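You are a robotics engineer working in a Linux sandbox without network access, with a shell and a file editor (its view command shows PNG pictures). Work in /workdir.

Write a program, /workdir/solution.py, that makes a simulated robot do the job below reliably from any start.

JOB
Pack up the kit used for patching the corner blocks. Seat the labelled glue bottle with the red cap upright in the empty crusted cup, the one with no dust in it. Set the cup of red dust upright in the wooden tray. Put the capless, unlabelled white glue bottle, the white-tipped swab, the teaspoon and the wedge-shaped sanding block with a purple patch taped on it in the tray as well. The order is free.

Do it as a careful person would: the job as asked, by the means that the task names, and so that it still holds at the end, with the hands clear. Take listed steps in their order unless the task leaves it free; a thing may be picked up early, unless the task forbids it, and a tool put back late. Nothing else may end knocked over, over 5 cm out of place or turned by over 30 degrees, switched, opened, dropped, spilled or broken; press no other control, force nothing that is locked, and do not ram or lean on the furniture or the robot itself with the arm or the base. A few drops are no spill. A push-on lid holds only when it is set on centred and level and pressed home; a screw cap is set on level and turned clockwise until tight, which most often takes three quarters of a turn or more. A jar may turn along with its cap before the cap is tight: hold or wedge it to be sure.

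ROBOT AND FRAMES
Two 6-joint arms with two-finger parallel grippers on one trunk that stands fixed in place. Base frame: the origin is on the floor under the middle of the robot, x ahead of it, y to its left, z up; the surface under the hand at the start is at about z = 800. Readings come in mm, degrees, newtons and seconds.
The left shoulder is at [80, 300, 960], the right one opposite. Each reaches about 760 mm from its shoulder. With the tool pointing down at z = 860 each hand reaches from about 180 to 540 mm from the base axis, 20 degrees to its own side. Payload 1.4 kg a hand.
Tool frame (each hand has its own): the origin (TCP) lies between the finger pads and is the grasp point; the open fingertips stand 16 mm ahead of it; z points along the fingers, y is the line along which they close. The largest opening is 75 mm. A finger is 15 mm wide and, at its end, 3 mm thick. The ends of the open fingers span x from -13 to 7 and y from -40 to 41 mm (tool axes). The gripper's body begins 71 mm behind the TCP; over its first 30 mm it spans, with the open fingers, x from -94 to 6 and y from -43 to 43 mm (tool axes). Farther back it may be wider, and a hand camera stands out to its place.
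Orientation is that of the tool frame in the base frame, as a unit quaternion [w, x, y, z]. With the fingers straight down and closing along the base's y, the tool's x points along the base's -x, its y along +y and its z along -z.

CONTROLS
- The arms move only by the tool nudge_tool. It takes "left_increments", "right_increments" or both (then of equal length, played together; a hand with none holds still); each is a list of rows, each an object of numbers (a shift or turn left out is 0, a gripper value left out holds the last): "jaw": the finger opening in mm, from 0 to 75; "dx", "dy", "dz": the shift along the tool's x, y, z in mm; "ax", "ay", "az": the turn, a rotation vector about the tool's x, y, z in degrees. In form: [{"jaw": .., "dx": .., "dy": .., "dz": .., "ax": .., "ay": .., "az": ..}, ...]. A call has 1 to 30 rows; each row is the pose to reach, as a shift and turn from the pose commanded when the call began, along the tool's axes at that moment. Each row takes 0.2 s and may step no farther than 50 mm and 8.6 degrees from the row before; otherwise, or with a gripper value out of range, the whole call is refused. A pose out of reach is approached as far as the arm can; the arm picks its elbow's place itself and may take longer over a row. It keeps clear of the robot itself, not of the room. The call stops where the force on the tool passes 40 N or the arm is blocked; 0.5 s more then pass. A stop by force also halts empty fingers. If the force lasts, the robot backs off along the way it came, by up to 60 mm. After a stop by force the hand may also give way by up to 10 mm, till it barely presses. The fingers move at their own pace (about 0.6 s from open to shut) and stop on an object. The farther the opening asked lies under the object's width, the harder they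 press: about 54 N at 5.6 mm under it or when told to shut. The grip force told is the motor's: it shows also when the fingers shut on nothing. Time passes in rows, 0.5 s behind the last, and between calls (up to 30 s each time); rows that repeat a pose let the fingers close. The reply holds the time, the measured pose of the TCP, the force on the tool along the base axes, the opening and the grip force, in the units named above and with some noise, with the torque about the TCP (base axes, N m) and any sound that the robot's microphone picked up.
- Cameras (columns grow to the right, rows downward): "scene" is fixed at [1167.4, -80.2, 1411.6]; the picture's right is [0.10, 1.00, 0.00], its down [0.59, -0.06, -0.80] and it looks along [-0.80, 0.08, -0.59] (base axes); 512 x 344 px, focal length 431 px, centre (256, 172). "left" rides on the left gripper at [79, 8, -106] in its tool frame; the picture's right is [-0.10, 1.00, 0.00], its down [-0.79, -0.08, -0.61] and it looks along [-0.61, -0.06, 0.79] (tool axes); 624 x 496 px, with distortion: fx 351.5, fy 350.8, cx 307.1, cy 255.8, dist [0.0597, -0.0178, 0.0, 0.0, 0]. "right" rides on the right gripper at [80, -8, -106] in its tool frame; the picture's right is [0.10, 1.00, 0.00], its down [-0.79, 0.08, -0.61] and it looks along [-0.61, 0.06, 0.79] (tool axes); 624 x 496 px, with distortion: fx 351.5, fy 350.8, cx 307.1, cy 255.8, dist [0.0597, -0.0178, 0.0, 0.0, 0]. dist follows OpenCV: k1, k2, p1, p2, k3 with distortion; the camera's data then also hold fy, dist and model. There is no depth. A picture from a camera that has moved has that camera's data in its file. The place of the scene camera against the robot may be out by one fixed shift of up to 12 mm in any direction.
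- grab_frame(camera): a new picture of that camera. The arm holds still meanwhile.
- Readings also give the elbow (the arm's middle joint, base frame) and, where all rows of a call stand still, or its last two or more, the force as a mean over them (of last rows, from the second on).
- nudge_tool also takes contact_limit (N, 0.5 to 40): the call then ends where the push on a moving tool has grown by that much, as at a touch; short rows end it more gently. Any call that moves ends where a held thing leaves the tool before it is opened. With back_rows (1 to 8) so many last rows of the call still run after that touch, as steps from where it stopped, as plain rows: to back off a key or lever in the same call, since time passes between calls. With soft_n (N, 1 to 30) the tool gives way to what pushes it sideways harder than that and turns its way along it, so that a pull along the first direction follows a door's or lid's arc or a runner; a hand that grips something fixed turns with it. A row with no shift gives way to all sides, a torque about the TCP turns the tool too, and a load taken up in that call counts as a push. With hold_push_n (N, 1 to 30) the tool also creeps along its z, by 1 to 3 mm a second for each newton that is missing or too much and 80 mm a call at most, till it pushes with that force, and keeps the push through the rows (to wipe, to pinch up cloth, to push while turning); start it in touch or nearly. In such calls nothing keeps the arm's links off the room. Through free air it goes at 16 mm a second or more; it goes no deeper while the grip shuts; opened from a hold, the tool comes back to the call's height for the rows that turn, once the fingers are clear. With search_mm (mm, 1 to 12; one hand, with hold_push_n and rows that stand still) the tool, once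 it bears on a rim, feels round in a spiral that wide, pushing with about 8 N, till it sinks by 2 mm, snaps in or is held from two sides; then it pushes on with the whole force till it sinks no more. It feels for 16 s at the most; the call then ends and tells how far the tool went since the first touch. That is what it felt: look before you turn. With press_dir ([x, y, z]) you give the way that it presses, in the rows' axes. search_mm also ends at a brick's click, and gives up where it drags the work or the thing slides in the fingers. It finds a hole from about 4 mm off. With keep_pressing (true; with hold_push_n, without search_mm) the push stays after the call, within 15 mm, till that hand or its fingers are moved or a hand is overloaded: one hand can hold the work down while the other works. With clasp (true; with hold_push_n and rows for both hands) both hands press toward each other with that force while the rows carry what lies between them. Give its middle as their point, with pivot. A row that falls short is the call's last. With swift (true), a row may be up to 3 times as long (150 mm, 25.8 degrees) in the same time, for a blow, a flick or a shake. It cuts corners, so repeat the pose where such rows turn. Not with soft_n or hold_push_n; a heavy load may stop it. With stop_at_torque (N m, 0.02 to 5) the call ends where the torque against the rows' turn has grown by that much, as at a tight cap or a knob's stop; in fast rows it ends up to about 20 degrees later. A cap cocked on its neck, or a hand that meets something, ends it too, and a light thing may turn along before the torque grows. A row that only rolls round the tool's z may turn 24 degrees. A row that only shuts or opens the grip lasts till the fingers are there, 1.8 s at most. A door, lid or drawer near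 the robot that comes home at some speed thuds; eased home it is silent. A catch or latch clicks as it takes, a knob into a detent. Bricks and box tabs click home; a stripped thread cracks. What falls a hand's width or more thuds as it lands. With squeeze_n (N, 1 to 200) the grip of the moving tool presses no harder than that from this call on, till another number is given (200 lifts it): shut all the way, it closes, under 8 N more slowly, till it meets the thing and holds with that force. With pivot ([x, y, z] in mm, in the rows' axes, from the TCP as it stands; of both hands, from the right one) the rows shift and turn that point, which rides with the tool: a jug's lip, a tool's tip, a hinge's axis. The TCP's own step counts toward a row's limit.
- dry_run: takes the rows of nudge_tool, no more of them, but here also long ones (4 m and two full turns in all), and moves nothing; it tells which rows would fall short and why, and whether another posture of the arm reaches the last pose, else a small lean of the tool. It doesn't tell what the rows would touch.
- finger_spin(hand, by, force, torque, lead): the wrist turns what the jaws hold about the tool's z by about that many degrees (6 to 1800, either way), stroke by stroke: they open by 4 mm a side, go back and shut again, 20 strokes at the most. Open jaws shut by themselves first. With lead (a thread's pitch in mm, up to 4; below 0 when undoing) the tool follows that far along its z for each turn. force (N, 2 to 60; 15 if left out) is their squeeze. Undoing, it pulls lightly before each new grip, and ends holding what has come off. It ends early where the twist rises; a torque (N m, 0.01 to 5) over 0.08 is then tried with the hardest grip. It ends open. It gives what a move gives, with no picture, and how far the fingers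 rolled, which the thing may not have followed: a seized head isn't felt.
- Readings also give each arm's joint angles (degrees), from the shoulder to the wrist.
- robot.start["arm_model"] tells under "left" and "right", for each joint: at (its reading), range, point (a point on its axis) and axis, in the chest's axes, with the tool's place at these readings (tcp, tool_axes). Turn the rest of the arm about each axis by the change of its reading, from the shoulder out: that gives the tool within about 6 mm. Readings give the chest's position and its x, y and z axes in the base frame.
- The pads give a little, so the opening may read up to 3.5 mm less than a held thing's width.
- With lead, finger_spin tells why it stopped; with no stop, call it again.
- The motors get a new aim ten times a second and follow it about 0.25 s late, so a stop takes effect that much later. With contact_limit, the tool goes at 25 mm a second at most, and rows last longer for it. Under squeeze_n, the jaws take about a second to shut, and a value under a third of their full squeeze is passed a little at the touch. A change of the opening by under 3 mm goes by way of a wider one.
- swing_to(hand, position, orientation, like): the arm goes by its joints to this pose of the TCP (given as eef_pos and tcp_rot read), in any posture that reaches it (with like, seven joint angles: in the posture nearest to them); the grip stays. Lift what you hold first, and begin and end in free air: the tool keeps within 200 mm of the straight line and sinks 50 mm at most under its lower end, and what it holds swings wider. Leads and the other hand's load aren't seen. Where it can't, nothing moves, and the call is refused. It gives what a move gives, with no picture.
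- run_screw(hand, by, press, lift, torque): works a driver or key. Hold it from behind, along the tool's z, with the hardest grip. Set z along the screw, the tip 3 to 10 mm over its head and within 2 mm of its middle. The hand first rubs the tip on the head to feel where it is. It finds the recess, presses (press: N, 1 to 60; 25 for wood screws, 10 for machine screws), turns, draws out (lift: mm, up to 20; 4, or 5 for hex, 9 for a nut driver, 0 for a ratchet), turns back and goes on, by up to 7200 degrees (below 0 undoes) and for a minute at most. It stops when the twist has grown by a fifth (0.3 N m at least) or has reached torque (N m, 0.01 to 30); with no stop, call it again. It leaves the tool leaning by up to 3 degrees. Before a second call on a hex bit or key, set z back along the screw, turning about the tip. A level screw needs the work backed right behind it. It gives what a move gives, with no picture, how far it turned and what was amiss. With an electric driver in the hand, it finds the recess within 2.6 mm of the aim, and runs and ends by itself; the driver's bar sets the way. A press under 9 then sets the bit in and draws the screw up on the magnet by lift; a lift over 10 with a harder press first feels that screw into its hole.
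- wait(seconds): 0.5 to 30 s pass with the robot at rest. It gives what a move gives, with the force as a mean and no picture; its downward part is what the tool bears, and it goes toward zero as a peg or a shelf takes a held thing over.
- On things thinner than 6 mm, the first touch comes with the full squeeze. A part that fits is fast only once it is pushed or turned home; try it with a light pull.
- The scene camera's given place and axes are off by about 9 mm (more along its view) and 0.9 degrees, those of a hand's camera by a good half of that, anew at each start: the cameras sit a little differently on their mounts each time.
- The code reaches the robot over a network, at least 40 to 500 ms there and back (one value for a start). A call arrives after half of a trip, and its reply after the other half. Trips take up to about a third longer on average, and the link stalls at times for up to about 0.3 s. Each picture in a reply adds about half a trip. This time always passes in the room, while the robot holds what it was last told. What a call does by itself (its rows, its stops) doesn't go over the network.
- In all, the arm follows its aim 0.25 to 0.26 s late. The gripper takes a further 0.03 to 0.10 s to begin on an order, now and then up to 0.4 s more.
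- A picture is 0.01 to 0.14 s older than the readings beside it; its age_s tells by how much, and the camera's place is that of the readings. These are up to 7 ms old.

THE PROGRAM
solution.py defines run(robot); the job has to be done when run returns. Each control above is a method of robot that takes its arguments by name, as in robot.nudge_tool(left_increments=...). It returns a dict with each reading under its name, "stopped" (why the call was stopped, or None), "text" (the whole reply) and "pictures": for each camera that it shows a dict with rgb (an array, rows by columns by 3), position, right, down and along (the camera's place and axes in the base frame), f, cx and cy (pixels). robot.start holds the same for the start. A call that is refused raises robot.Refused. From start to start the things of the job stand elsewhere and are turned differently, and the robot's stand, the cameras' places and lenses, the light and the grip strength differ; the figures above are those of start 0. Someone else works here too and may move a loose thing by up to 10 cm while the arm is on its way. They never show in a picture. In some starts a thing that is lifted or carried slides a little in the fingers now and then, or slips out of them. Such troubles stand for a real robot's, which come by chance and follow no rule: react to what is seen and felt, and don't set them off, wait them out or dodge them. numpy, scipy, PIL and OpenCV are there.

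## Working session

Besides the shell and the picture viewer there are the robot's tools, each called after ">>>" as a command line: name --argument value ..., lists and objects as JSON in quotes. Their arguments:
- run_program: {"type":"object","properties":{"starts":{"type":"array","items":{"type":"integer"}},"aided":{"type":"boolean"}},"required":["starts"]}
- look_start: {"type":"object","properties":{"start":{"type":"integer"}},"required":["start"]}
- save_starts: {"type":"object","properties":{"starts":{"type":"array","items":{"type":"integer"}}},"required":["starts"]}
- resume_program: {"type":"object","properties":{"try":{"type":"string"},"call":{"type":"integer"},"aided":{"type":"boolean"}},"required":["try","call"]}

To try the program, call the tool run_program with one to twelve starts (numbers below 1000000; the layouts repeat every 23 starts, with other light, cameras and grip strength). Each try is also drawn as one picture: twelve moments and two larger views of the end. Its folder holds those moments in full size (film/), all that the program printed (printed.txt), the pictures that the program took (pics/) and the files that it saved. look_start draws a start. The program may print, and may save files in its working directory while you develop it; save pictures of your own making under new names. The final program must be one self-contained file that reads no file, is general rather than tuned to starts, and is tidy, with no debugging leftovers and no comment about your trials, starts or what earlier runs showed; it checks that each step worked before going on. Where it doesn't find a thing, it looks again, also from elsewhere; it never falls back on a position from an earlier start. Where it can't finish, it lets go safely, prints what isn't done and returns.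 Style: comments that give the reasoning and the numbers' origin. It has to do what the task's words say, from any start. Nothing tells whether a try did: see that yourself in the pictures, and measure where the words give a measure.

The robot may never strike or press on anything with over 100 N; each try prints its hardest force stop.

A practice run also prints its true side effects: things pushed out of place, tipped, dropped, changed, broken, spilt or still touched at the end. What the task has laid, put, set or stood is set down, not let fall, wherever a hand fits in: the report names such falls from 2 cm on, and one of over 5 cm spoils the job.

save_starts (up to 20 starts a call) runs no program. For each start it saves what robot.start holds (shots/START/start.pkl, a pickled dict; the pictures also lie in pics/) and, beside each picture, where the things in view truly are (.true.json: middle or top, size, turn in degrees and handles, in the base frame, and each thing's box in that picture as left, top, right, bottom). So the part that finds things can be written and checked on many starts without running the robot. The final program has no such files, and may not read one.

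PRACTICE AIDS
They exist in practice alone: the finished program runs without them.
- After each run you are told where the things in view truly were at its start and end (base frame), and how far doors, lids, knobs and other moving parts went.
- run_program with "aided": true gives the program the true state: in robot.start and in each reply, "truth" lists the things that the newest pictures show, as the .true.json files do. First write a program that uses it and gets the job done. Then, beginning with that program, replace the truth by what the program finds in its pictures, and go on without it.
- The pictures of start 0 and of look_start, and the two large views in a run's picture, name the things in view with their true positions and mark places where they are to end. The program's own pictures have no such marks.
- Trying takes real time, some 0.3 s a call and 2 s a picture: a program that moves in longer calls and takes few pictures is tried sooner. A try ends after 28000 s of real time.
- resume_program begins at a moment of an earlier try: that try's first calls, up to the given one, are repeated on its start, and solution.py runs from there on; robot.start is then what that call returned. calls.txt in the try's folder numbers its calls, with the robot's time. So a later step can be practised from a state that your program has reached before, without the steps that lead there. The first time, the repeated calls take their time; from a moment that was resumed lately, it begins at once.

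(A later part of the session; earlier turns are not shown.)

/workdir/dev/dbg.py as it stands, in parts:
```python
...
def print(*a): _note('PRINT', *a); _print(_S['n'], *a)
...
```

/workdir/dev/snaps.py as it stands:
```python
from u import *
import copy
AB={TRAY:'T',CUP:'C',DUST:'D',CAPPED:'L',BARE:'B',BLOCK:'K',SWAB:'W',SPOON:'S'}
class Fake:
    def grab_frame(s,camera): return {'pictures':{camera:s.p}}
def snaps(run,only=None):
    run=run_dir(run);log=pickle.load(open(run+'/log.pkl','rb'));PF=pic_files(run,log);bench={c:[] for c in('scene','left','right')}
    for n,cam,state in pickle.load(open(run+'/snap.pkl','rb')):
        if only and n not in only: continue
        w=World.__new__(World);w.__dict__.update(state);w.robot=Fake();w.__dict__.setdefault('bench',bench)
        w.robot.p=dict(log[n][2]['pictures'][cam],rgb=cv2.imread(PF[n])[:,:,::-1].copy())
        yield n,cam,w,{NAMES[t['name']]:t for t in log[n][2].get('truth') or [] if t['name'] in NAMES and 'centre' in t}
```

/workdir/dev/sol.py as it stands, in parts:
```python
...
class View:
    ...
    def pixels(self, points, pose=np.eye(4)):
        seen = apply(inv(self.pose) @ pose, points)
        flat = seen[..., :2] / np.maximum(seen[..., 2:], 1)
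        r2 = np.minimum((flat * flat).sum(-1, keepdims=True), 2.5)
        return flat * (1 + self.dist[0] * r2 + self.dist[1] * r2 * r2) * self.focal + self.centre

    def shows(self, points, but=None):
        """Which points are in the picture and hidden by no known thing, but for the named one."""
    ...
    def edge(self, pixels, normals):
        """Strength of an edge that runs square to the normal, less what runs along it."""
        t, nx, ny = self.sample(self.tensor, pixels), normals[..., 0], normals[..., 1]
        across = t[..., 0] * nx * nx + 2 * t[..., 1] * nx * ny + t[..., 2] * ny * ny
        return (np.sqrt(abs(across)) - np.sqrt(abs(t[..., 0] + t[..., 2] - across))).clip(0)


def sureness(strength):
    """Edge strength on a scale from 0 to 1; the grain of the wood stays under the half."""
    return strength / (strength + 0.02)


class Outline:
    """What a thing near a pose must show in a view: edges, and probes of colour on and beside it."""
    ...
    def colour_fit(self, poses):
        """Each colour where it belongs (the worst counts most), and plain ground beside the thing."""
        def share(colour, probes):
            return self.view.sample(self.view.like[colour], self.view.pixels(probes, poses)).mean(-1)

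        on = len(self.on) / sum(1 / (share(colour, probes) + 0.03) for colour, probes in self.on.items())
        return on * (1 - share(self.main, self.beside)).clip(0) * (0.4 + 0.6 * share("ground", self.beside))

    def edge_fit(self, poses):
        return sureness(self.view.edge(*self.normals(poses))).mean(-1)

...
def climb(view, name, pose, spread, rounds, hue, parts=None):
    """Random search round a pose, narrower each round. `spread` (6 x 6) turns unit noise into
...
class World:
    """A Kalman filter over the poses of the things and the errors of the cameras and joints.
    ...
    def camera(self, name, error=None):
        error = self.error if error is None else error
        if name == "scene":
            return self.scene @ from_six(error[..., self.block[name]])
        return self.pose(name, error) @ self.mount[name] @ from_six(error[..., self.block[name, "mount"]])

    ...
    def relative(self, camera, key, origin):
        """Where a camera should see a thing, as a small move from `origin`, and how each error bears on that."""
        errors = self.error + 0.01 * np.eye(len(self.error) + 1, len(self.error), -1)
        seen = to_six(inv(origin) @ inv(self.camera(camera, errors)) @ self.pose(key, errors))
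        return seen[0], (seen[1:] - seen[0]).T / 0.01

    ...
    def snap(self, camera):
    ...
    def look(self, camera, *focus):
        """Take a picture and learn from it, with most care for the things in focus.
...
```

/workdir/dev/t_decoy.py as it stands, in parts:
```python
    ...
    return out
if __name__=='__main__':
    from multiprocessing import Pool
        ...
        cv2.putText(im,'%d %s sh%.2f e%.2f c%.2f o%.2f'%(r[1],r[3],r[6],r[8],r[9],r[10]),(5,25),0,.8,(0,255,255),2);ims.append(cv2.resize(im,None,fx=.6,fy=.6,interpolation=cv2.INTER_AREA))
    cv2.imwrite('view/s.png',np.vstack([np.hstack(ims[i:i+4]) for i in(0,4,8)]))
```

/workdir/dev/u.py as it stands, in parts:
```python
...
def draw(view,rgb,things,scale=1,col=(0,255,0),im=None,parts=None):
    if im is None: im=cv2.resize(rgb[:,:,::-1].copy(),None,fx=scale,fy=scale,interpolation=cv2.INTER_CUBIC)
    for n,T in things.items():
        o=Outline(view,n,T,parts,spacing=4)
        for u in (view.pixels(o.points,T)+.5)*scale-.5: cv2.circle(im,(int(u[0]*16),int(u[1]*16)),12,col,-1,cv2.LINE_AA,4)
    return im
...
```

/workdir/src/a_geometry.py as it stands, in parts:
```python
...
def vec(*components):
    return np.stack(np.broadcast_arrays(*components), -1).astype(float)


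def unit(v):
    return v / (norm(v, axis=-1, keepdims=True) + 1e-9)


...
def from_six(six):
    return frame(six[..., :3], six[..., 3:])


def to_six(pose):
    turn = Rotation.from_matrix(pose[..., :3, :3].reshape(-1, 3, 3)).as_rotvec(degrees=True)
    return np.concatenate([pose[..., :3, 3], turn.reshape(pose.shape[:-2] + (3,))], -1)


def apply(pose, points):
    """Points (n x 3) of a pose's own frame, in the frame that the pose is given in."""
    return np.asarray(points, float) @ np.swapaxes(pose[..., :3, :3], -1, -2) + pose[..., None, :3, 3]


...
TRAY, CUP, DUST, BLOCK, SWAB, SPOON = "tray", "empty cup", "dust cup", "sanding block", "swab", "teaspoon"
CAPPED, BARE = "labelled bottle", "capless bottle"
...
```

```bash
cd /workdir && cat > dev/n.sh <<'E'
#!/bin/bash
# n.sh RUN from to : notes between call numbers, without the lag columns
awk -v a=$2 -v b=$3 '$1>=a && $1<=b' /workdir/runs/$1*/notes.txt | sed -E 's/ lag \[[^]]*\]//; s/\.( |\])/\1/g; s/ +/ /g' | cut -c1-190
E
chmod +x dev/n.sh; dev/n.sh 008_start5 24 33; echo; dev/n.sh 008_start5 86 87; echo; dev/n.sh 008_start9 88 104; echo; dev/n.sh 008_start12 74 100; echo;  dev/n.sh 008_start17 78 87
```

```text
 24 glide r [377 -12 894] err [-0.9 -0.1 -1 ] Fz -3.2 op 15.4
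 25 grip 75 -> 75.1 0.0
 26 stand swab [371 12 808]
 26 RELOCATE swab
 26 look r corr 1.1 0.1 T0.66/7 B0.71/6 W0.80/7
 27 glide r [ 297 -335 990] err [-0.8 -0.1 1.4] Fz -2.3 op 75.1
 28 look r corr 1.0 0.6 C0.68/6 L0.66/6 S0.66/5
 28 PICK r teaspoon 0.0 along=3 height=2 tilt=11 opening=36 roll=-1 pitch=0 turn=-15 over=-1 rise=69 retreat=14 u=-27 v=15 skew=0 heading=0 flip=-0 up=71 back=24
 28 PICK r teaspoon 0.0 along=5 height=2 tilt=13 opening=36 roll=-1 pitch=0 turn=-22 over=-0 rise=68 retreat=15 u=-27 v=14 skew=0 heading=-1 flip=-1 up=69 back=26
 29 glide r [ 367 -352 888] err [-0.4 -0.2 -0.9] Fz -0.5 op 75.1
 30 look r corr 3.5 0.3 L0.67/9 S0.64/8
 31 grip 36 -> 35.9 0.0
 32 glide r [ 386 -352 843] err [-1.1 0.8 -2.1] Fz 2.4 op 35.9
 33 stand teaspoon [ 390 -351 800]
 33 RELOCATE teaspoon
 33 look r corr 0.0 0.0 S0.00/5
 33 PRINT Setback: the teaspoon is not where it was seen.

 86 glide l [498 339 990] err [-1 -1.1 -0.6] Fz 0.6 op 75.1
 87 stand sanding block [902 305 800]
 87 RELOCATE sanding block
 87 look l corr 18.0 5.4 D0.61/14 K0.40/445
 87 PICK l sanding block 1010.8 along=-5 height=27 tilt=55 opening=68 roll=4 pitch=-4 turn=-2 over=1 rise=84 retreat=15 u=13 v=-49 skew=-35 heading=31 flip=1 up=50 back=70
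 87 PICK r sanding block 2543.7 along=-5 height=27 tilt=55 opening=67 roll=-0 pitch=-4 turn=15 over=1 rise=73 retreat=34 u=19 v=-46 skew=-20 heading=-20 flip=1 up=50 back=70
 87 PICK l sanding block 1011.1 along=-5 height=27 tilt=55 opening=70 roll=-3 pitch=-2 turn=2 over=1 rise=81 retreat=5 u=13 v=-31 skew=-35 heading=-3 flip=1 up=50 back=70
 87 PRINT Setback: there is no safe grip on the sanding block.

 88 look l corr 3.7 1.3 D0.68/11 K0.46/10
 88 PICK l sanding block 0.3 along=-1 height=22 tilt=21 opening=56 roll=1 pitch=1 turn=-28 over=1 rise=67 retreat=13 u=25 v=-44 skew=-5 heading=14 flip=0 up=71 back=27
 88 PICK l sanding block 0.3 along=0 height=22 tilt=19 opening=54 roll=0 pitch=-0 turn=-32 over=1 rise=69 retreat=16 u=22 v=-43 skew=-4 heading=6 flip=1 up=68 back=31
 89 glide l [557 289 891] err [0.2 0.2 1.2] Fz -1.5 op 75.0
 90 look l corr 2.4 0.6 D0.63/10 K0.76/10
 91 grip 54 -> 54.0 0.0
 92 glide l [578 292 846] err [-0.5 -0.4 -0.5] Fz -0.5 op 54.0
 93 look l corr 3.7 0.3 D0.76/10 K0.69/10
 94 glide l [590 293 823] err [ 0.1 0.3 -0.3] Fz 0.4 op 54.0
 95 look l corr 0.9 0.3 K0.68/10
 96 grip 0 -> 30.6 16.5
 97 glide l [560 287 891] err [-1.6 0.5 -3.4] Fz -0.2 op 30.6
 98 look l corr 0.7 0.3 D0.56/10 K*0.59/11(dz-0 tilt 2 vs 2)
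 98 REST l sanding block 0.0 roll=-0 pitch=0 turn=-31 over=0 rise=69 retreat=15 u=23 v=-43
 99 glide l [441 -27 898] err [-1.4 0.6 -1.2] Fz 0.0 op 30.6
100 look l corr 4.1 0.8 T0.00/4 C0.61/7 K*0.73/5(dz1 tilt 3 vs 1) S0.68/9
100 REST l sanding block 0.0 roll=-0 pitch=-0 turn=-34 over=0 rise=69 retreat=13 u=24 v=-43
101 glide l [441 -27 899] err [-0.7 0.6 -1.2] Fz -1.3 op 30.6
102 look l corr 2.3 0.3 T0.00/4 C0.60/7 K*0.70/3(dz-1 tilt 1 vs 2) S0.68/8
102 REST l sanding block 0.0 roll=-0 pitch=0 turn=-25 over=1 rise=71 retreat=18 u=25 v=-44
103 glide l [443 -28 901] err [-2 0.5 -3.3] Fz -2.8 op 30.6
104 look l corr 1.5 0.0 T0.00/4 C0.61/7 K*0.65/4(dz-1 tilt 1 vs 3) S0.69/6
104 PRINT Setback: the tray is not where it was seen.

 74 glide l [463 290 990] err [ 2.8 0.7 -0 ] Fz -4.0 op 75.1
 75 look l corr 13.9 1.2 T0.76/5 C0.66/4 D0.52/3 K0.63/4 S0.82/6
 75 PICK l sanding block 1.0 along=-0 height=23 tilt=29 opening=62 roll=-2 pitch=0 turn=-53 over=1 rise=67 retreat=22 u=30 v=-41 skew=0 heading=12 flip=1 up=70 back=37
 75 PICK l sanding block 1.1 along=1 height=22 tilt=28 opening=65 roll=-2 pitch=0 turn=-49 over=0 rise=71 retreat=30 u=31 v=-42 skew=-8 heading=-30 flip=1 up=73 back=22
 76 glide l [551 276 895] err [-0.7 -1.2 -0.3] Fz 0.9 op 75.1
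 77 look l corr 2.7 0.8 D0.63/2 K0.73/3
 78 grip 65 -> 65.0 0.2
 79 glide l [562 284 848] err [-0.6 -1.7 -0.3] Fz 1.7 op 65.0
 80 stand sanding block [508 233 800]
 80 RELOCATE sanding block
 80 look l corr 2.6 0.4 D0.59/2 K0.64/4
 80 PRINT Setback: the sanding block is not where it was seen.
 81 grip 65 -> 65.0 0.1
 82 glide l [544 270 918] err [-1 -0.4 -2.2] Fz -2.3 op 65.0
 83 glide l [399 249 990] err [-1.2 1.7 -0.2] Fz 3.6 op 75.1
 84 stand swab [429 78 808]
 84 RELOCATE swab
 84 look l corr 2.2 1.1 T0.71/4 D0.42/1 B0.60/3 K0.67/4 W0.00/6 S0.75/5
 84 PICK l sanding block 1.5 along=2 height=20 tilt=20 opening=60 roll=0 pitch=-1 turn=-42 over=1 rise=61 retreat=29 u=27 v=-31 skew=3 heading=-8 flip=0 up=57 back=0
 84 PICK l sanding block 1.0 along=2 height=24 tilt=23 opening=54 roll=-2 pitch=0 turn=-58 over=1 rise=68 retreat=15 u=28 v=-41 skew=-0 heading=-24 flip=1 up=69 back=11
 85 glide l [501 227 893] err [-0.4 -1.6 -1.2] Fz -1.0 op 75.1
 86 look l corr 4.0 0.6 D0.64/1 K0.78/3
 87 grip 54 -> 54.0 0.1
 88 glide l [506 231 848] err [-1.9 -0.2 -2.2] Fz 1.2 op 54.0
 89 look l corr 1.6 0.2 K0.67/3
 90 glide l [509 234 824] err [-2.4 -0.4 -0.5] Fz 0.9 op 54.0
 91 look l corr 0.5 0.0 K0.61/3
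 92 grip 0 -> 30.4 18.8
 93 glide l [500 227 893] err [-0.6 0.4 -3.9] Fz -2.3 op 30.4
 94 look l corr 0.7 0.4 D0.62/1 K*0.64/3(dz1 tilt 1 vs 0)
 94 REST l sanding block 1.0 roll=1 pitch=-1 turn=-51 over=0 rise=57 retreat=25 u=31 v=-42
 96 glide l [504 32 888] err [-0.7 1.6 -2.3] Fz -2.1 op 30.4
 97 look l corr 5.0 0.5 T0.62/4 C0.61/5 L0.56/4 K*0.73/7(dz1 tilt 5 vs 4) W0.81/6 S0.68/5
 98 glide l [503 32 842] err [-2.2 0.8 -4.2] Fz 1.3 op 30.4
 99 look l corr 1.3 0.2 T0.00/4 K*0.73/6(dz1 tilt 4 vs 2) W0.80/7 S0.64/5
 99 PRINT Setback: the sanding block or the tray has shifted.
100 glide l [495 52 908] err [-0.8 1 -4.2] Fz -3.0 op 30.4
100 REST l sanding block 0.8 roll=1 pitch=1 turn=-55 over=1 rise=59 retreat=24 u=29 v=-42

 78 look l corr 0.6 0.2 K0.68/11
 79 grip 0 -> 30.6 16.7
 80 glide l [531 283 894] err [-1.3 -0.6 -3.8] Fz -4.2 op 30.6
 81 look l corr 1.6 0.5 T0.70/6 D0.56/11 B0.76/8 K*0.55/9(dz2 tilt 3 vs 1) W0.61/5 S0.42/5
 81 REST l sanding block 0.4 roll=0 pitch=1 turn=-54 over=1 rise=64 retreat=12 u=29 v=-42
 82 glide l [445 -79 891] err [ 0.6 2.5 -3.8] Fz -2.0 op 30.6
 83 look l corr 8.6 0.4 T0.00/7 C0.52/9 L0.52/6 K*0.69/6(dz1 tilt 1 vs 2) W0.81/6 S0.70/6
 83 REST l sanding block 0.4 roll=-0 pitch=1 turn=-52 over=0 rise=71 retreat=14 u=29 v=-42
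 84 glide l [444 -78 898] err [-0.9 1.3 -5.7] Fz -2.7 op 30.6
 85 look l corr 0.8 0.2 T0.00/6 C0.57/9 L0.59/8 K*0.66/6(dz1 tilt 0 vs 2) W0.81/6 S0.64/6
 85 REST l sanding block 0.4 roll=-0 pitch=1 turn=-52 over=1 rise=73 retreat=14 u=29 v=-41
 86 glide l [444 -76 900] err [-0.9 0.9 -6.9] Fz 0.0 op 30.6
 87 look l corr 1.2 0.2 T0.00/6 C0.55/9 L0.59/8 K*0.65/5(dz1 tilt 0 vs 3) W0.81/6 S0.60/6
 87 PRINT Setback: the tray is not where it was seen.
```

```bash
cd /workdir && cat > dev/t_look.py <<'E'
# t_look.py RUN n focus... : replay one look verbosely
from snaps import *
BA={v:k for k,v in AB.items()}
def verbose():
    f0,r0,m0,a0=World.follow,World.roam,sol.measure,World.absorb
    def follow(w,v,c,k,*a,**kw):
        r=f0(w,v,c,k,*a,**kw)
        if k in AB:
            o=Outline(v,k,r[1]);print('  follow',AB[k],'%.2f'%r[0],'share %.2f n %d'%(o.share,len(o.points)),'e %.2f c %.2f'%(o.edge_fit(r[1]),o.colour_fit(r[1])) if o.usable else '',to_six(inv(w.pose(k))@r[1]))
        return r
    def roam(w,v,c,k,*a):
        r=r0(w,v,c,k,*a);print('  roam  ',AB[k],'%.2f'%r[0],to_six(inv(w.pose(k))@r[1]));return r
    def absorb(w,v,c,k,p,parts=None):
        fit=m0(v,k,p,parts)
        if fit is not None:
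            pose,rows,val=fit;e,s=w.relative(c,k,inv(v.pose)@pose);R=rows@s;su=val-rows@e;chi=su@inv(R@w.cover@R.T+np.eye(6))@su
        r=a0(w,v,c,k,p,parts);print('  absorb',AB.get(k,k),r,'none' if fit is None else 'chi %.0f'%chi,'' if fit is None else -e);return r
    World.follow,World.roam,World.absorb=follow,roam,absorb
if __name__=='__main__':
  verbose();ims=[]
  for spec in sys.argv[1:]:
    run,n,foc=spec.split(':')
    for n,cam,w,tr in snaps(run,[int(n)]):
        print(spec);sc=w.look(cam,*[BA[c] for c in foc]);print({AB[k]:round(float(s),2) for k,s in sc.items()})
        v=w.snap(cam);im=draw(v,w.robot.p['rgb'],{k:w.pose(k) for k in w.anchor});im=cv2.copyMakeBorder(im,0,496-im.shape[0],0,624-im.shape[1],0);ims.append(im[::-1,::-1] if cam!='scene' else im)
  while len(ims)%2: ims.append(ims[0]*0)
  cv2.imwrite('view/s.png',np.vstack([np.hstack(ims[i:i+2]) for i in range(0,len(ims),2)]))
E
python3 dev/t_look.py 008_start5:33:S 008_start5:87:K 008_start9:100:KT 008_start12:99:KT
```

```text
008_start5:33:S
  follow S 0.60 share 0.90 n 110 e 0.71 c 0.41 [-0.53  0.87 -2.95 -1.22 -0.92  0.48]
  follow S 0.61 share 0.93 n 113 e 0.71 c 0.43 [ 0.57  1.07 -3.76  0.54 -2.05  0.39]
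  roam   S 0.59 [-3.7   0.57  0.48 -0.01  0.13  0.78]
  absorb S False chi 139 [  6.89   1.49 -23.78  -0.62 -12.59   0.19]
  absorb S False chi 103 [ 10.94   0.95 -23.06  -0.91 -11.17  -0.53]
{'S': 0.0}
008_start5:87:K
  absorb left True chi 2 [ 3.43  4.8   0.09 -0.34  0.5   0.11]
  follow D 0.63 share 0.90 n 104 e 0.69 c 0.65 [-27.78  10.91 -21.87   2.06   3.67  -1.9 ]
  absorb D True chi 12 [-31.13  14.   -22.64   4.14   5.91  -2.78]
  follow K 0.37 share 1.00 n 50 e 0.53 c 0.17 [-13.04  14.96  21.24  -1.47   2.91  -4.09]
  follow K 0.36 share 1.00 n 50 e 0.52 c 0.16 [-7.74  9.45 25.48 -0.46  3.92 -2.21]
  roam   K 0.32 [51.02 42.43 -0.   -0.   -0.    0.3 ]
  absorb K True chi 23 [-7.04 12.8  22.5   0.92 -0.89 -0.76]
{'D': 0.63, 'K': 0.36}
008_start9:100:KT
  follow T 0.67 share 0.29 n 169 e 0.69 c 0.86 [-2.89  3.45  0.64 -0.02 -0.04 -0.83]
  follow C 0.60 share 0.46 n 83 e 0.73 c 0.36 [-6.22  3.69  1.79 -1.49  0.54  0.89]
  absorb C True chi 15 [-13.41   6.95   4.5   -0.94   1.8    0.52]
  follow K 0.72 share 0.78 n 72 e 0.86 c 0.41 [ 0.88 -0.64 -0.31 -0.84 -2.76  0.24]
  follow S 0.71 share 0.69 n 65 e 0.79 c 0.57 [-7.11 -0.2   0.6  -0.73 -0.   -1.87]
  absorb S True chi 1 [-7.12 -0.13  0.7   0.04  0.87 -2.45]
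  follow T 0.68 share 0.29 n 169 e 0.70 c 0.87 [-2.64 -1.24  0.46 -0.4  -0.22 -0.73]
  roam   T 0.00 [ 0.  0. -0. -0.  0.  0.]
  absorb T False chi 91 [-1.02 -7.81 -3.34  2.48  3.36 -4.13]
  follow K 0.72 share 0.78 n 72 e 0.86 c 0.42 [ 0.84 -0.5  -0.33 -0.49 -2.88  0.37]
  follow K 0.72 share 0.77 n 71 e 0.85 c 0.43 [ 1.26  0.94 -0.56  1.53 -3.74 -2.34]
  roam   K 0.72 [ 1.26  0.94 -0.56  1.53 -3.74 -2.34]
  absorb K True chi 1 [ 1.14 -0.34 -0.06  0.03 -2.85 -0.03]
{'T': 0.0, 'C': 0.6, 'K': 0.72, 'S': 0.71}
008_start12:99:KT
  follow T 0.63 share 0.27 n 170 e 0.69 c 0.62 [-0.65 -2.37  0.14  0.64  0.12 -0.52]
  follow K 0.72 share 0.75 n 69 e 0.88 c 0.37 [ 0.65 -0.3  -0.21 -0.42 -1.55  0.44]
  follow W 0.80 share 0.49 n 47 e 0.87 c 0.66 [ 2.81 -2.34  2.14  0.21 -0.67 -0.26]
  absorb W True chi 3 [ 3.65 -3.2   3.54  0.18 -1.21 -0.52]
  follow S 0.64 share 0.48 n 108 e 0.71 c 0.59 [-0.3  -0.15 -1.5   0.57 -0.18  1.1 ]
  absorb S True chi 8 [ 0.29 -1.03 -2.65  0.5  -1.5   1.87]
  follow T 0.61 share 0.26 n 164 e 0.67 c 0.60 [ 0.27 -0.97  1.47  0.43  0.01 -0.73]
  roam   T 0.00 [-0.  0.  0.  0. -0. -0.]
  absorb T False chi 66 [ 2.93 -3.93  0.45  1.8   1.64 -2.14]
  follow K 0.72 share 0.75 n 69 e 0.88 c 0.37 [ 0.29  0.1  -0.2   0.16 -0.94 -0.11]
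  follow K 0.72 share 0.75 n 69 e 0.88 c 0.37 [ 0.8   0.04 -0.15 -0.2  -1.45 -0.13]
  roam   K 0.72 [ 0.8   0.04 -0.15 -0.2  -1.45 -0.13]
  absorb K True chi 1 [ 1.19  0.56  0.49  0.58 -1.01 -0.86]
{'T': 0.0, 'K': 0.72, 'W': 0.8, 'S': 0.64}
```

View /workdir/view/s.png

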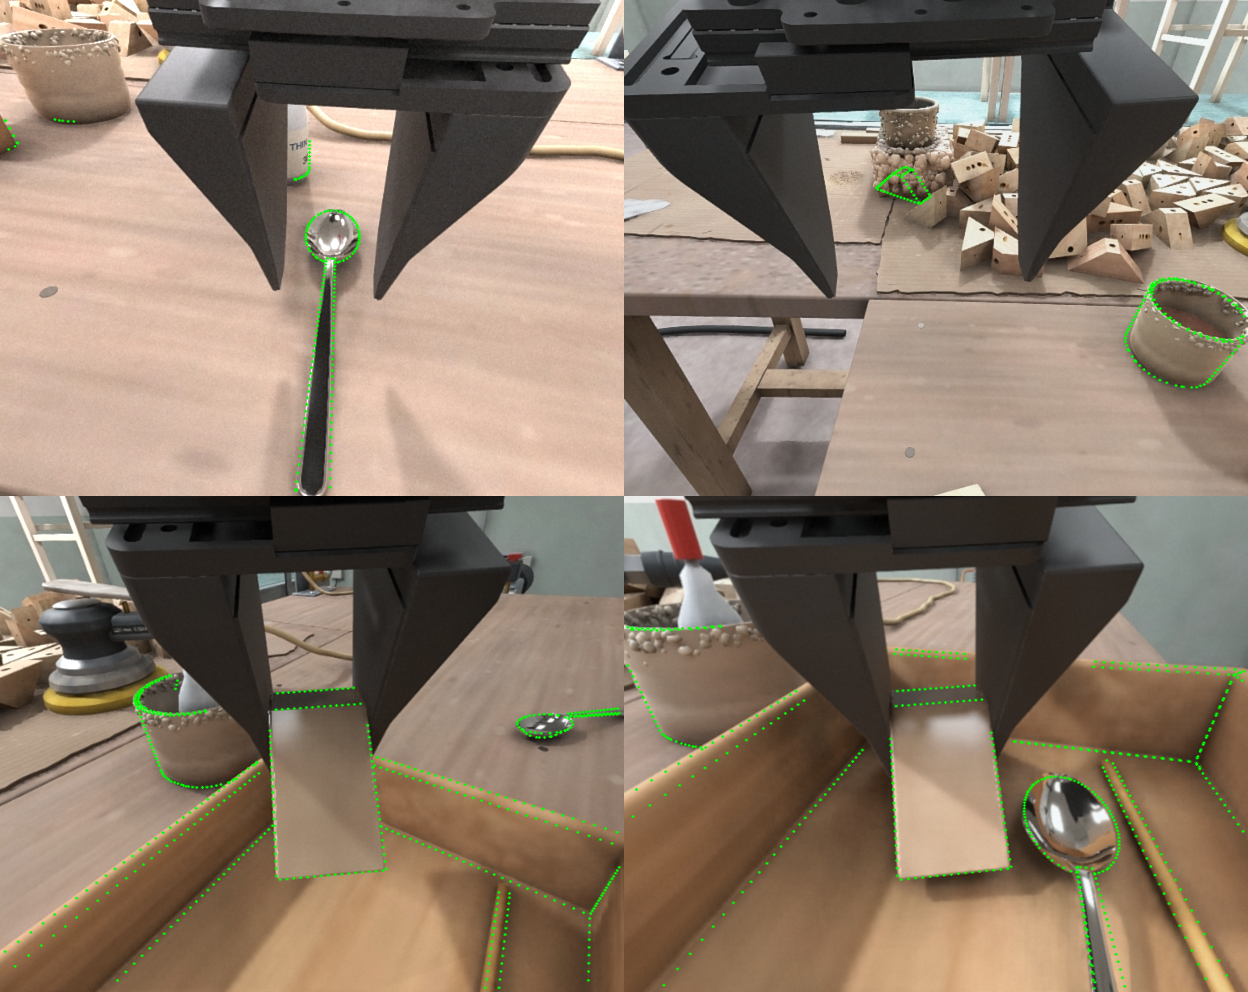

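```bash
cd /workdir && dev/n.sh 008_start5 0 7; grep -n "sanding\| K" runs/008_start5/notes.txt | head -12 | cut -c1-150; python3 - <<'E'
import cv2,numpy as np
ims=[cv2.resize(cv2.imread(f'/workdir/runs/008_start{s}/o005.jpg'),None,fx=1.5,fy=1.5,interpolation=cv2.INTER_CUBIC) for s in (5,9,12,17)]
cv2.imwrite('/workdir/view/s.png',np.vstack([np.hstack(ims[:2]),np.hstack(ims[2:])]))
E
```

```text
 1 glide l [394 297 980] err [-0.1 0 -2.4] Fz -2.4 op 75.1
 2 glide r [ 321 -542 976] err [-0.2 1.3 -0.8] Fz -2.6 op 75.1
 3 glide l [ 174 545 1030] err [-0.9 1.5 -0.5] Fz -3.1 op 75.1
 4 glide r [ 174 -545 1030] err [-0.2 -1 -1.9] Fz -4.2 op 75.1
 5 stand tray [420 16 800]
 5 stand empty cup [598 -87 800]
 5 stand dust cup [622 114 800]
 5 stand labelled bottle [ 513 -300 800]
 5 stand capless bottle [351 245 800]
 5 stand sanding block [804 300 800]
 5 stand swab [ 398 -199 800]
 5 stand teaspoon [ 396 -351 800]
 5 look s corr 7.1 0.6 T0.66 C0.59 D0.66/10 L0.65/8 B0.49/14 K0.40/348 W0.52/10 S0.55/16
 6 glide r [ 292 -230 990] err [-0.5 1.4 -2.3] Fz 1.4 op 75.1
 7 look r corr 10.8 4.6 T0.75/5 C0.68/5 L0.66/5 W0.86/5 S0.67/4
 7 PICK r swab 0.1 along=-8 height=0 tilt=20 opening=36 roll=-8 pitch=0 turn=42 over=1 rise=69 retreat=14 u=-48 v=-0 skew=0 heading=2 flip=1 up=71 back=29
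 7 PICK r swab 0.1 along=-8 height=0 tilt=19 opening=36 roll=-8 pitch=0 turn=41 over=1 rise=70 retreat=16 u=-47 v=-0 skew=0 heading=-5 flip=1 up=70 back=24
10:  5   stand sanding block [804. 300. 800.]
13:  5 look s corr 7.1 0.6 T0.66 C0.59 D0.66/10 L0.65/8 B0.49/14 K0.40/348 W0.52/10 S0.55/16
113: 76   stand sanding block [885. 369. 800.]
114: 76   RELOCATE sanding block
115: 76 look r corr 4.4 0.2 C0.57/10 D0.61/13 L*0.54/11(dz-5 tilt 1 vs 1) K0.58/438
117: 78 look r corr 1.8 0.3 C0.60/10 D0.64/13 L*0.55/10(dz-4 tilt 4 vs 1) K0.00/436
123: 83 look r corr 0.4 0.4 C0.60/10 D0.63/13 L0.65/11 K0.56/440
126: 87   stand sanding block [902. 305. 800.]
127: 87   RELOCATE sanding block
128: 87 look l corr 18.0 5.4 D0.61/14 K0.40/445
129: 87 PICK l sanding block 1010.8 along=-5 height=27 tilt=55 opening=68 roll=4 pitch=-4 turn=-2 over=1 rise=84 retreat=15 u=13 v=-49 skew=-35 headin
130: 87 PICK r sanding block 2543.7 along=-5 height=27 tilt=55 opening=67 roll=-0 pitch=-4 turn=15 over=1 rise=73 retreat=34 u=19 v=-46 skew=-20 headi
```

View /workdir/view/s.png

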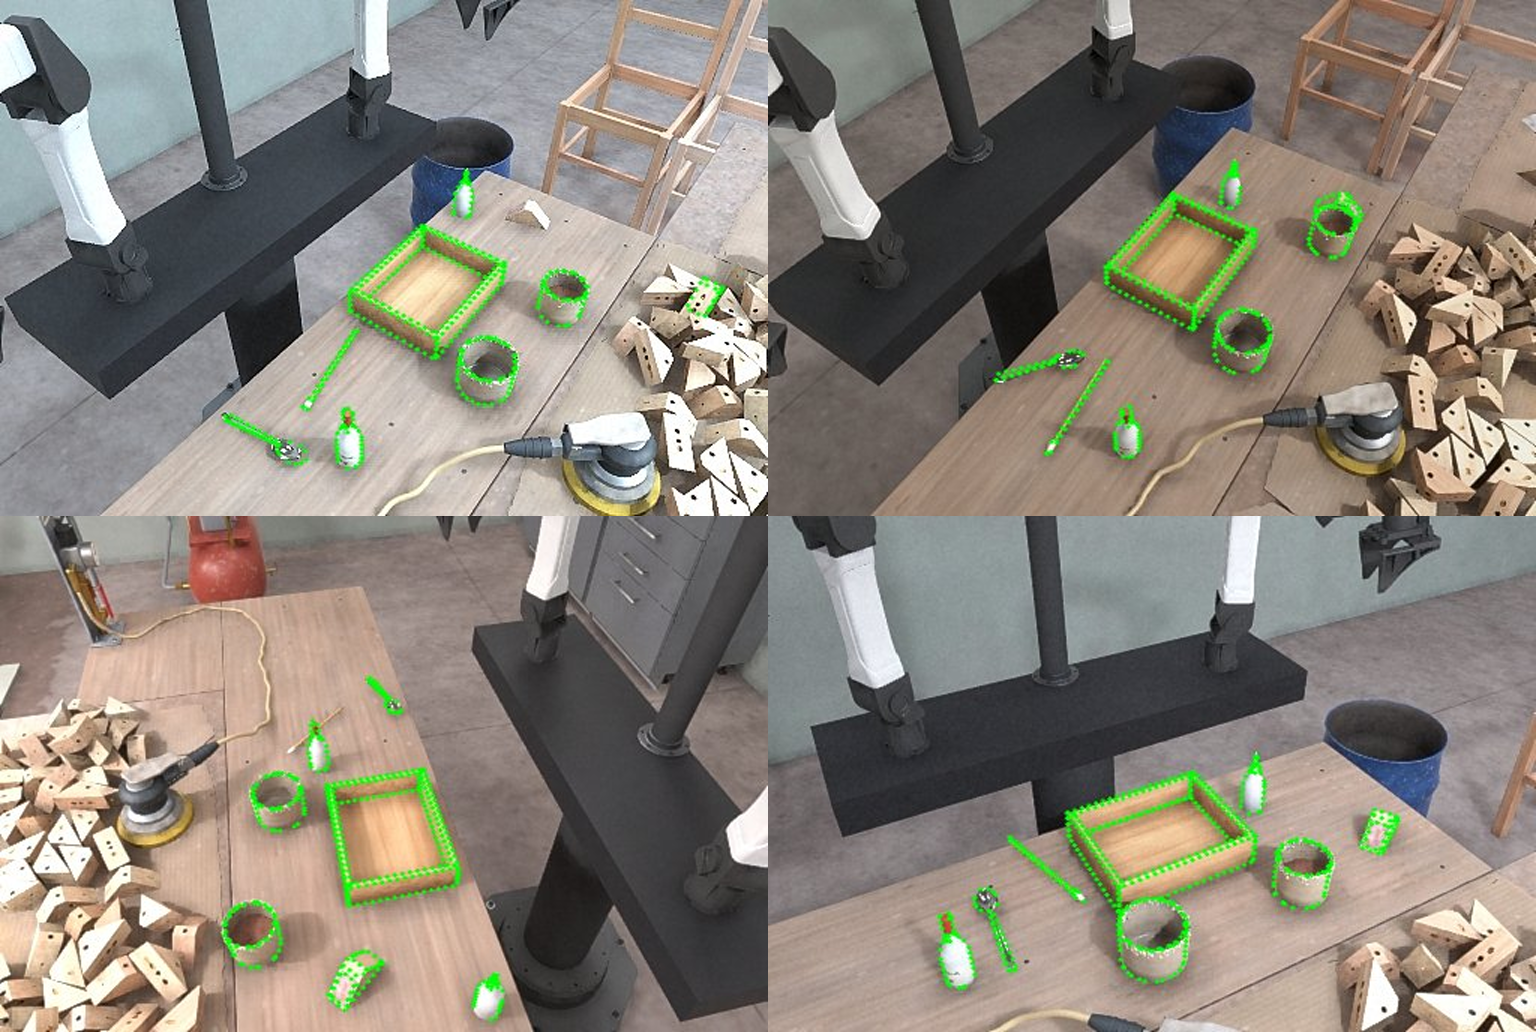

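```bash
cd /workdir && cat > dev/crops.py <<'E'
from snaps import *
def post(run):
    "views with the filter's state after each look (taken from the next snapshot's things)"
    for n,cam,w,tr in snaps(run):
        if cam=='scene': continue
        yield n,cam,w,tr
name=SPOON;C=[]
for run in ('007','008_start5','008_start9','008_start12','008_start17'):
    for n,cam,w,tr in post(run):
        if name not in w.anchor: continue
        e=(inv(w.pose(name))@w.camera(cam))[:3,3]
        if norm(e)>330: continue
        v=w.snap(cam);o=Outline(v,name,w.pose(name))
        if o.share<.9: continue
        px=v.pixels(o.points,w.pose(name));C.append((abs(e[1])/norm(e)/o.pixel,run,n,px,w.robot.p['rgb'],e))
C.sort(key=lambda c:-c[0]);ims=[]
for c in C[:9]:
    m=c[3].mean(0);r=np.ptp(c[3],axis=0).max()*.62;M=np.array([[-1,0,m[0]+r],[0,-1,m[1]+r*.6]])*(250/r)
    im=cv2.warpAffine(c[4][:,:,::-1].copy(),M,(500,300),flags=cv2.INTER_CUBIC);cv2.putText(im,'%s %d %s'%(c[1],c[2],c[5].round()),(4,16),0,.5,(0,255,255),1);ims.append(im)
cv2.imwrite('view/s.png',np.vstack([np.hstack(ims[i:i+3]) for i in(0,3,6)]))
E
python3 dev/crops.py
```

```text
(no output)
```

View /workdir/view/s.png

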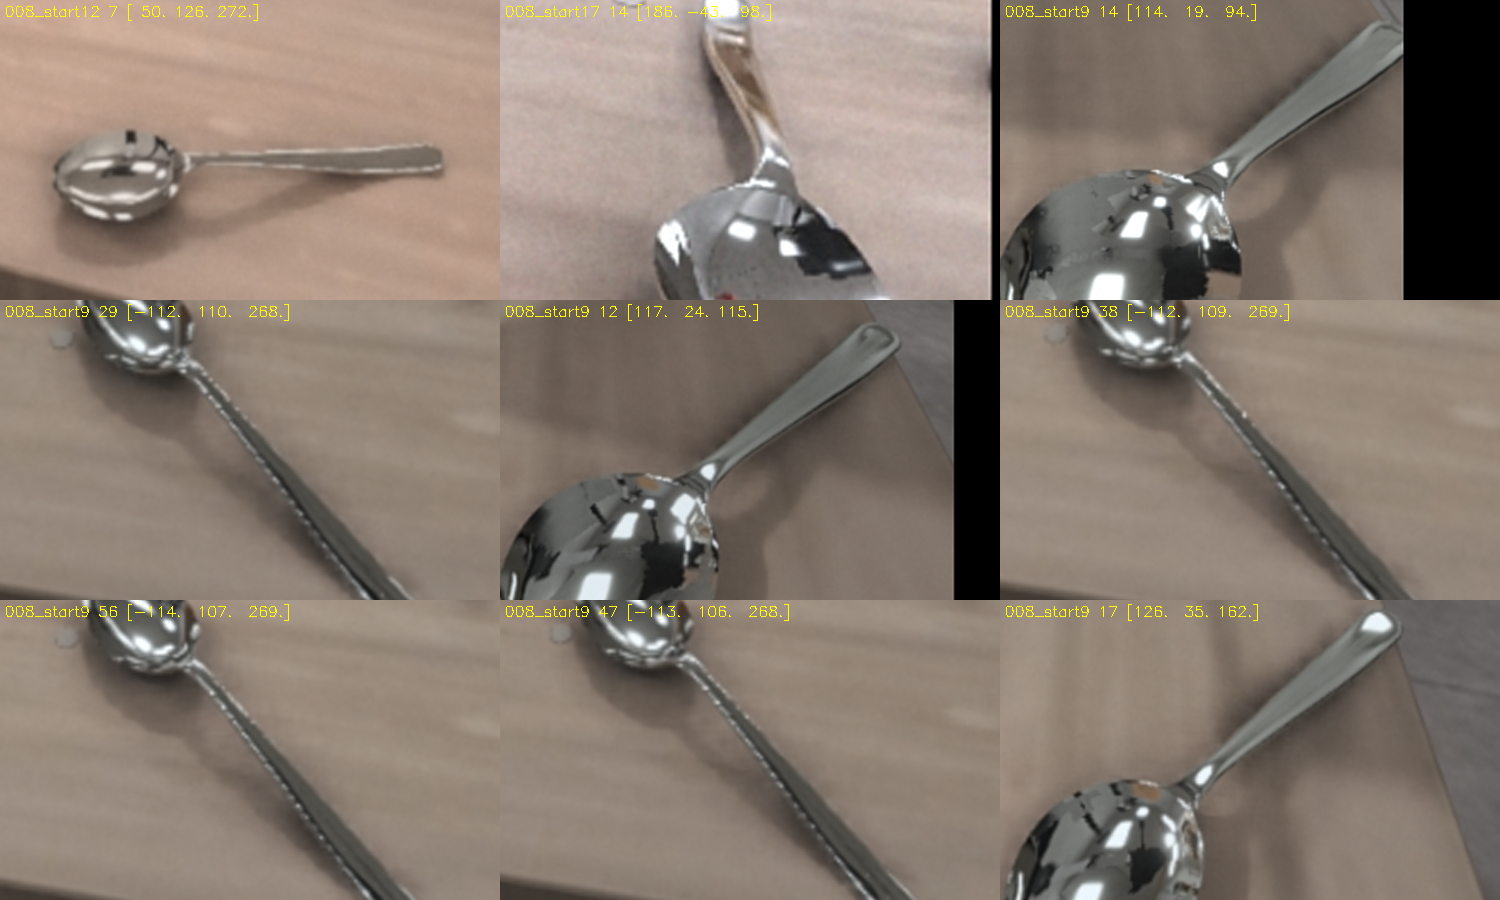

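```bash
cd /workdir && cat > dev/spoonfit.py <<'E'
from snaps import *
from scipy.optimize import least_squares
V=[];seen=[]
for ri,run in enumerate(('007','008_start5','008_start9','008_start12','008_start17')):
    for n,cam,w,tr in snaps(run):
        if cam=='scene' or SPOON not in w.anchor or SPOON in w.holder: continue
        e=(inv(w.pose(SPOON))@w.camera(cam))[:3,3]
        if norm(e)>340 or any(r==ri and norm(e-x)<15 for r,x in seen): continue
        v=w.snap(cam);o=Outline(v,SPOON,w.pose(SPOON))
        if o.share<.6: continue
        for k in (TRAY,CUP,CAPPED,SWAB):
            if k in w.anchor and Outline(v,k,w.pose(k)).share>.5:
                s,p=w.follow(v,cam,k)
                if s>.5: w.absorb(v,cam,k,p)
        s,p=w.follow(v,cam,SPOON);c=inv(v.pose)@p
        s,p=climb(v,SPOON,w.pose(SPOON),np.diag([3,3,.3,0,0,2]),5,.2)
        seen.append((ri,e));V.append((v,p,w.robot.p['rgb'],run,n))
print(len(V))
XS=np.array([24,17,8,-10,-30,-50,-66.])
def curves(t):
    hw,z=t[:7],t[7:14];cx,a,b,z0,sl,xe=t[14:]
    x=np.linspace(23,-65,45);H=np.interp(-x,-XS,hw);Z=np.interp(-x,-XS,z);an=np.radians(np.linspace(-160,160,41))
    C=[vec(x,H,Z),vec(x,-H,Z),vec(cx+a*np.cos(an),b*np.sin(an),z0+sl*a*np.cos(an)),vec(xe,np.linspace(-2,2,5),z[-1])]
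    return np.vstack(C),np.vstack([unit(np.gradient(c,axis=0)) for c in C])
t=np.r_[2,1.8,2,2.8,3.6,4.4,4.6, 11,12.5,12.5,10,7,4,1.5, 48,22.5,14.2,9.7,0,-70];t0=t.copy();D=np.zeros((len(V),6))
for reach in (6,5,4,3,3,2.5,2.5):
    P,A=curves(t);obs=[]
    for (v,p,*_),d in zip(V,D):
        T=p@from_six(d);px=v.pixels(P,T);nr=unit(v.pixels(P+A,T)-px)[:,::-1]*(1,-1);off=np.arange(-reach,reach+.1,.25)
        st=v.edge(px[:,None]+off[:,None]*nr[:,None],nr[:,None]);b=(sureness(st)*np.exp(-.5*(off/reach)**2)*st**.3).argmax(1)
        obs.append((px+off[b][:,None]*nr,nr,sureness(st[np.arange(len(b)),b])*v.shows(apply(T,P),SPOON)))
    def res(x):
        P,_=curves(x[:20]);D=x[20:].reshape(-1,6)
        r=[((v.pixels(P,p@from_six(d))-o[0])*o[1]).sum(1)*o[2] for (v,p,*_),d,o in zip(V,D,obs)]
        r=np.concatenate(r);r=np.sign(r)*np.sqrt(np.log1p(r*r))
        return np.r_[r,(D/[2,3,.4,.2,.2,2]).ravel(),(x[:20]-t0)/np.r_[[3]*18,.1,3]*2]
    x=least_squares(res,np.r_[t,D.ravel()],max_nfev=6).x;t=x[:20];D=x[20:].reshape(-1,6)
print(t[:7],t[7:14],t[14:],D.mean(0),D.std(0))
P,A=curves(t);ims=[]
for (v,p,rgb,run,n),d in list(zip(V,D))[::max(1,len(V)//12)][:12]:
    px=v.pixels(P,p@from_six(d));m=(px.max(0)+px.min(0))/2;r=np.ptp(px,axis=0).max()*.55;M=np.array([[-1,0,m[0]+r],[0,-1,m[1]+r]])*(160/r)
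    im=cv2.warpAffine(rgb[:,:,::-1].copy(),M,(320,320),flags=cv2.INTER_CUBIC)
    for u in px[::2]@M[:,:2].T+M[:,2]: cv2.circle(im,(int(u[0]*16),int(u[1]*16)),12,(0,255,0),-1,cv2.LINE_AA,4)
    ims.append(im)
cv2.imwrite('view/s.png',np.vstack([np.hstack(ims[i:i+4]) for i in(0,4,8)]))
E
time python3 dev/spoonfit.py
```

```text
29
[2.49 1.95 1.7  2.43 3.36 3.91 3.92] [12.09 11.76 10.44  7.14  2.85  0.27  2.07] [ 48.04  22.91  13.79   9.86  -0.01 -68.26] [ 0.14 -0.03 -0.03 -0.02 -0.   -0.07] [1.07 0.39 0.19 0.02 0.11 0.57]
real	1m15.297s
user	1m12.653s
sys	0m1.079s
```

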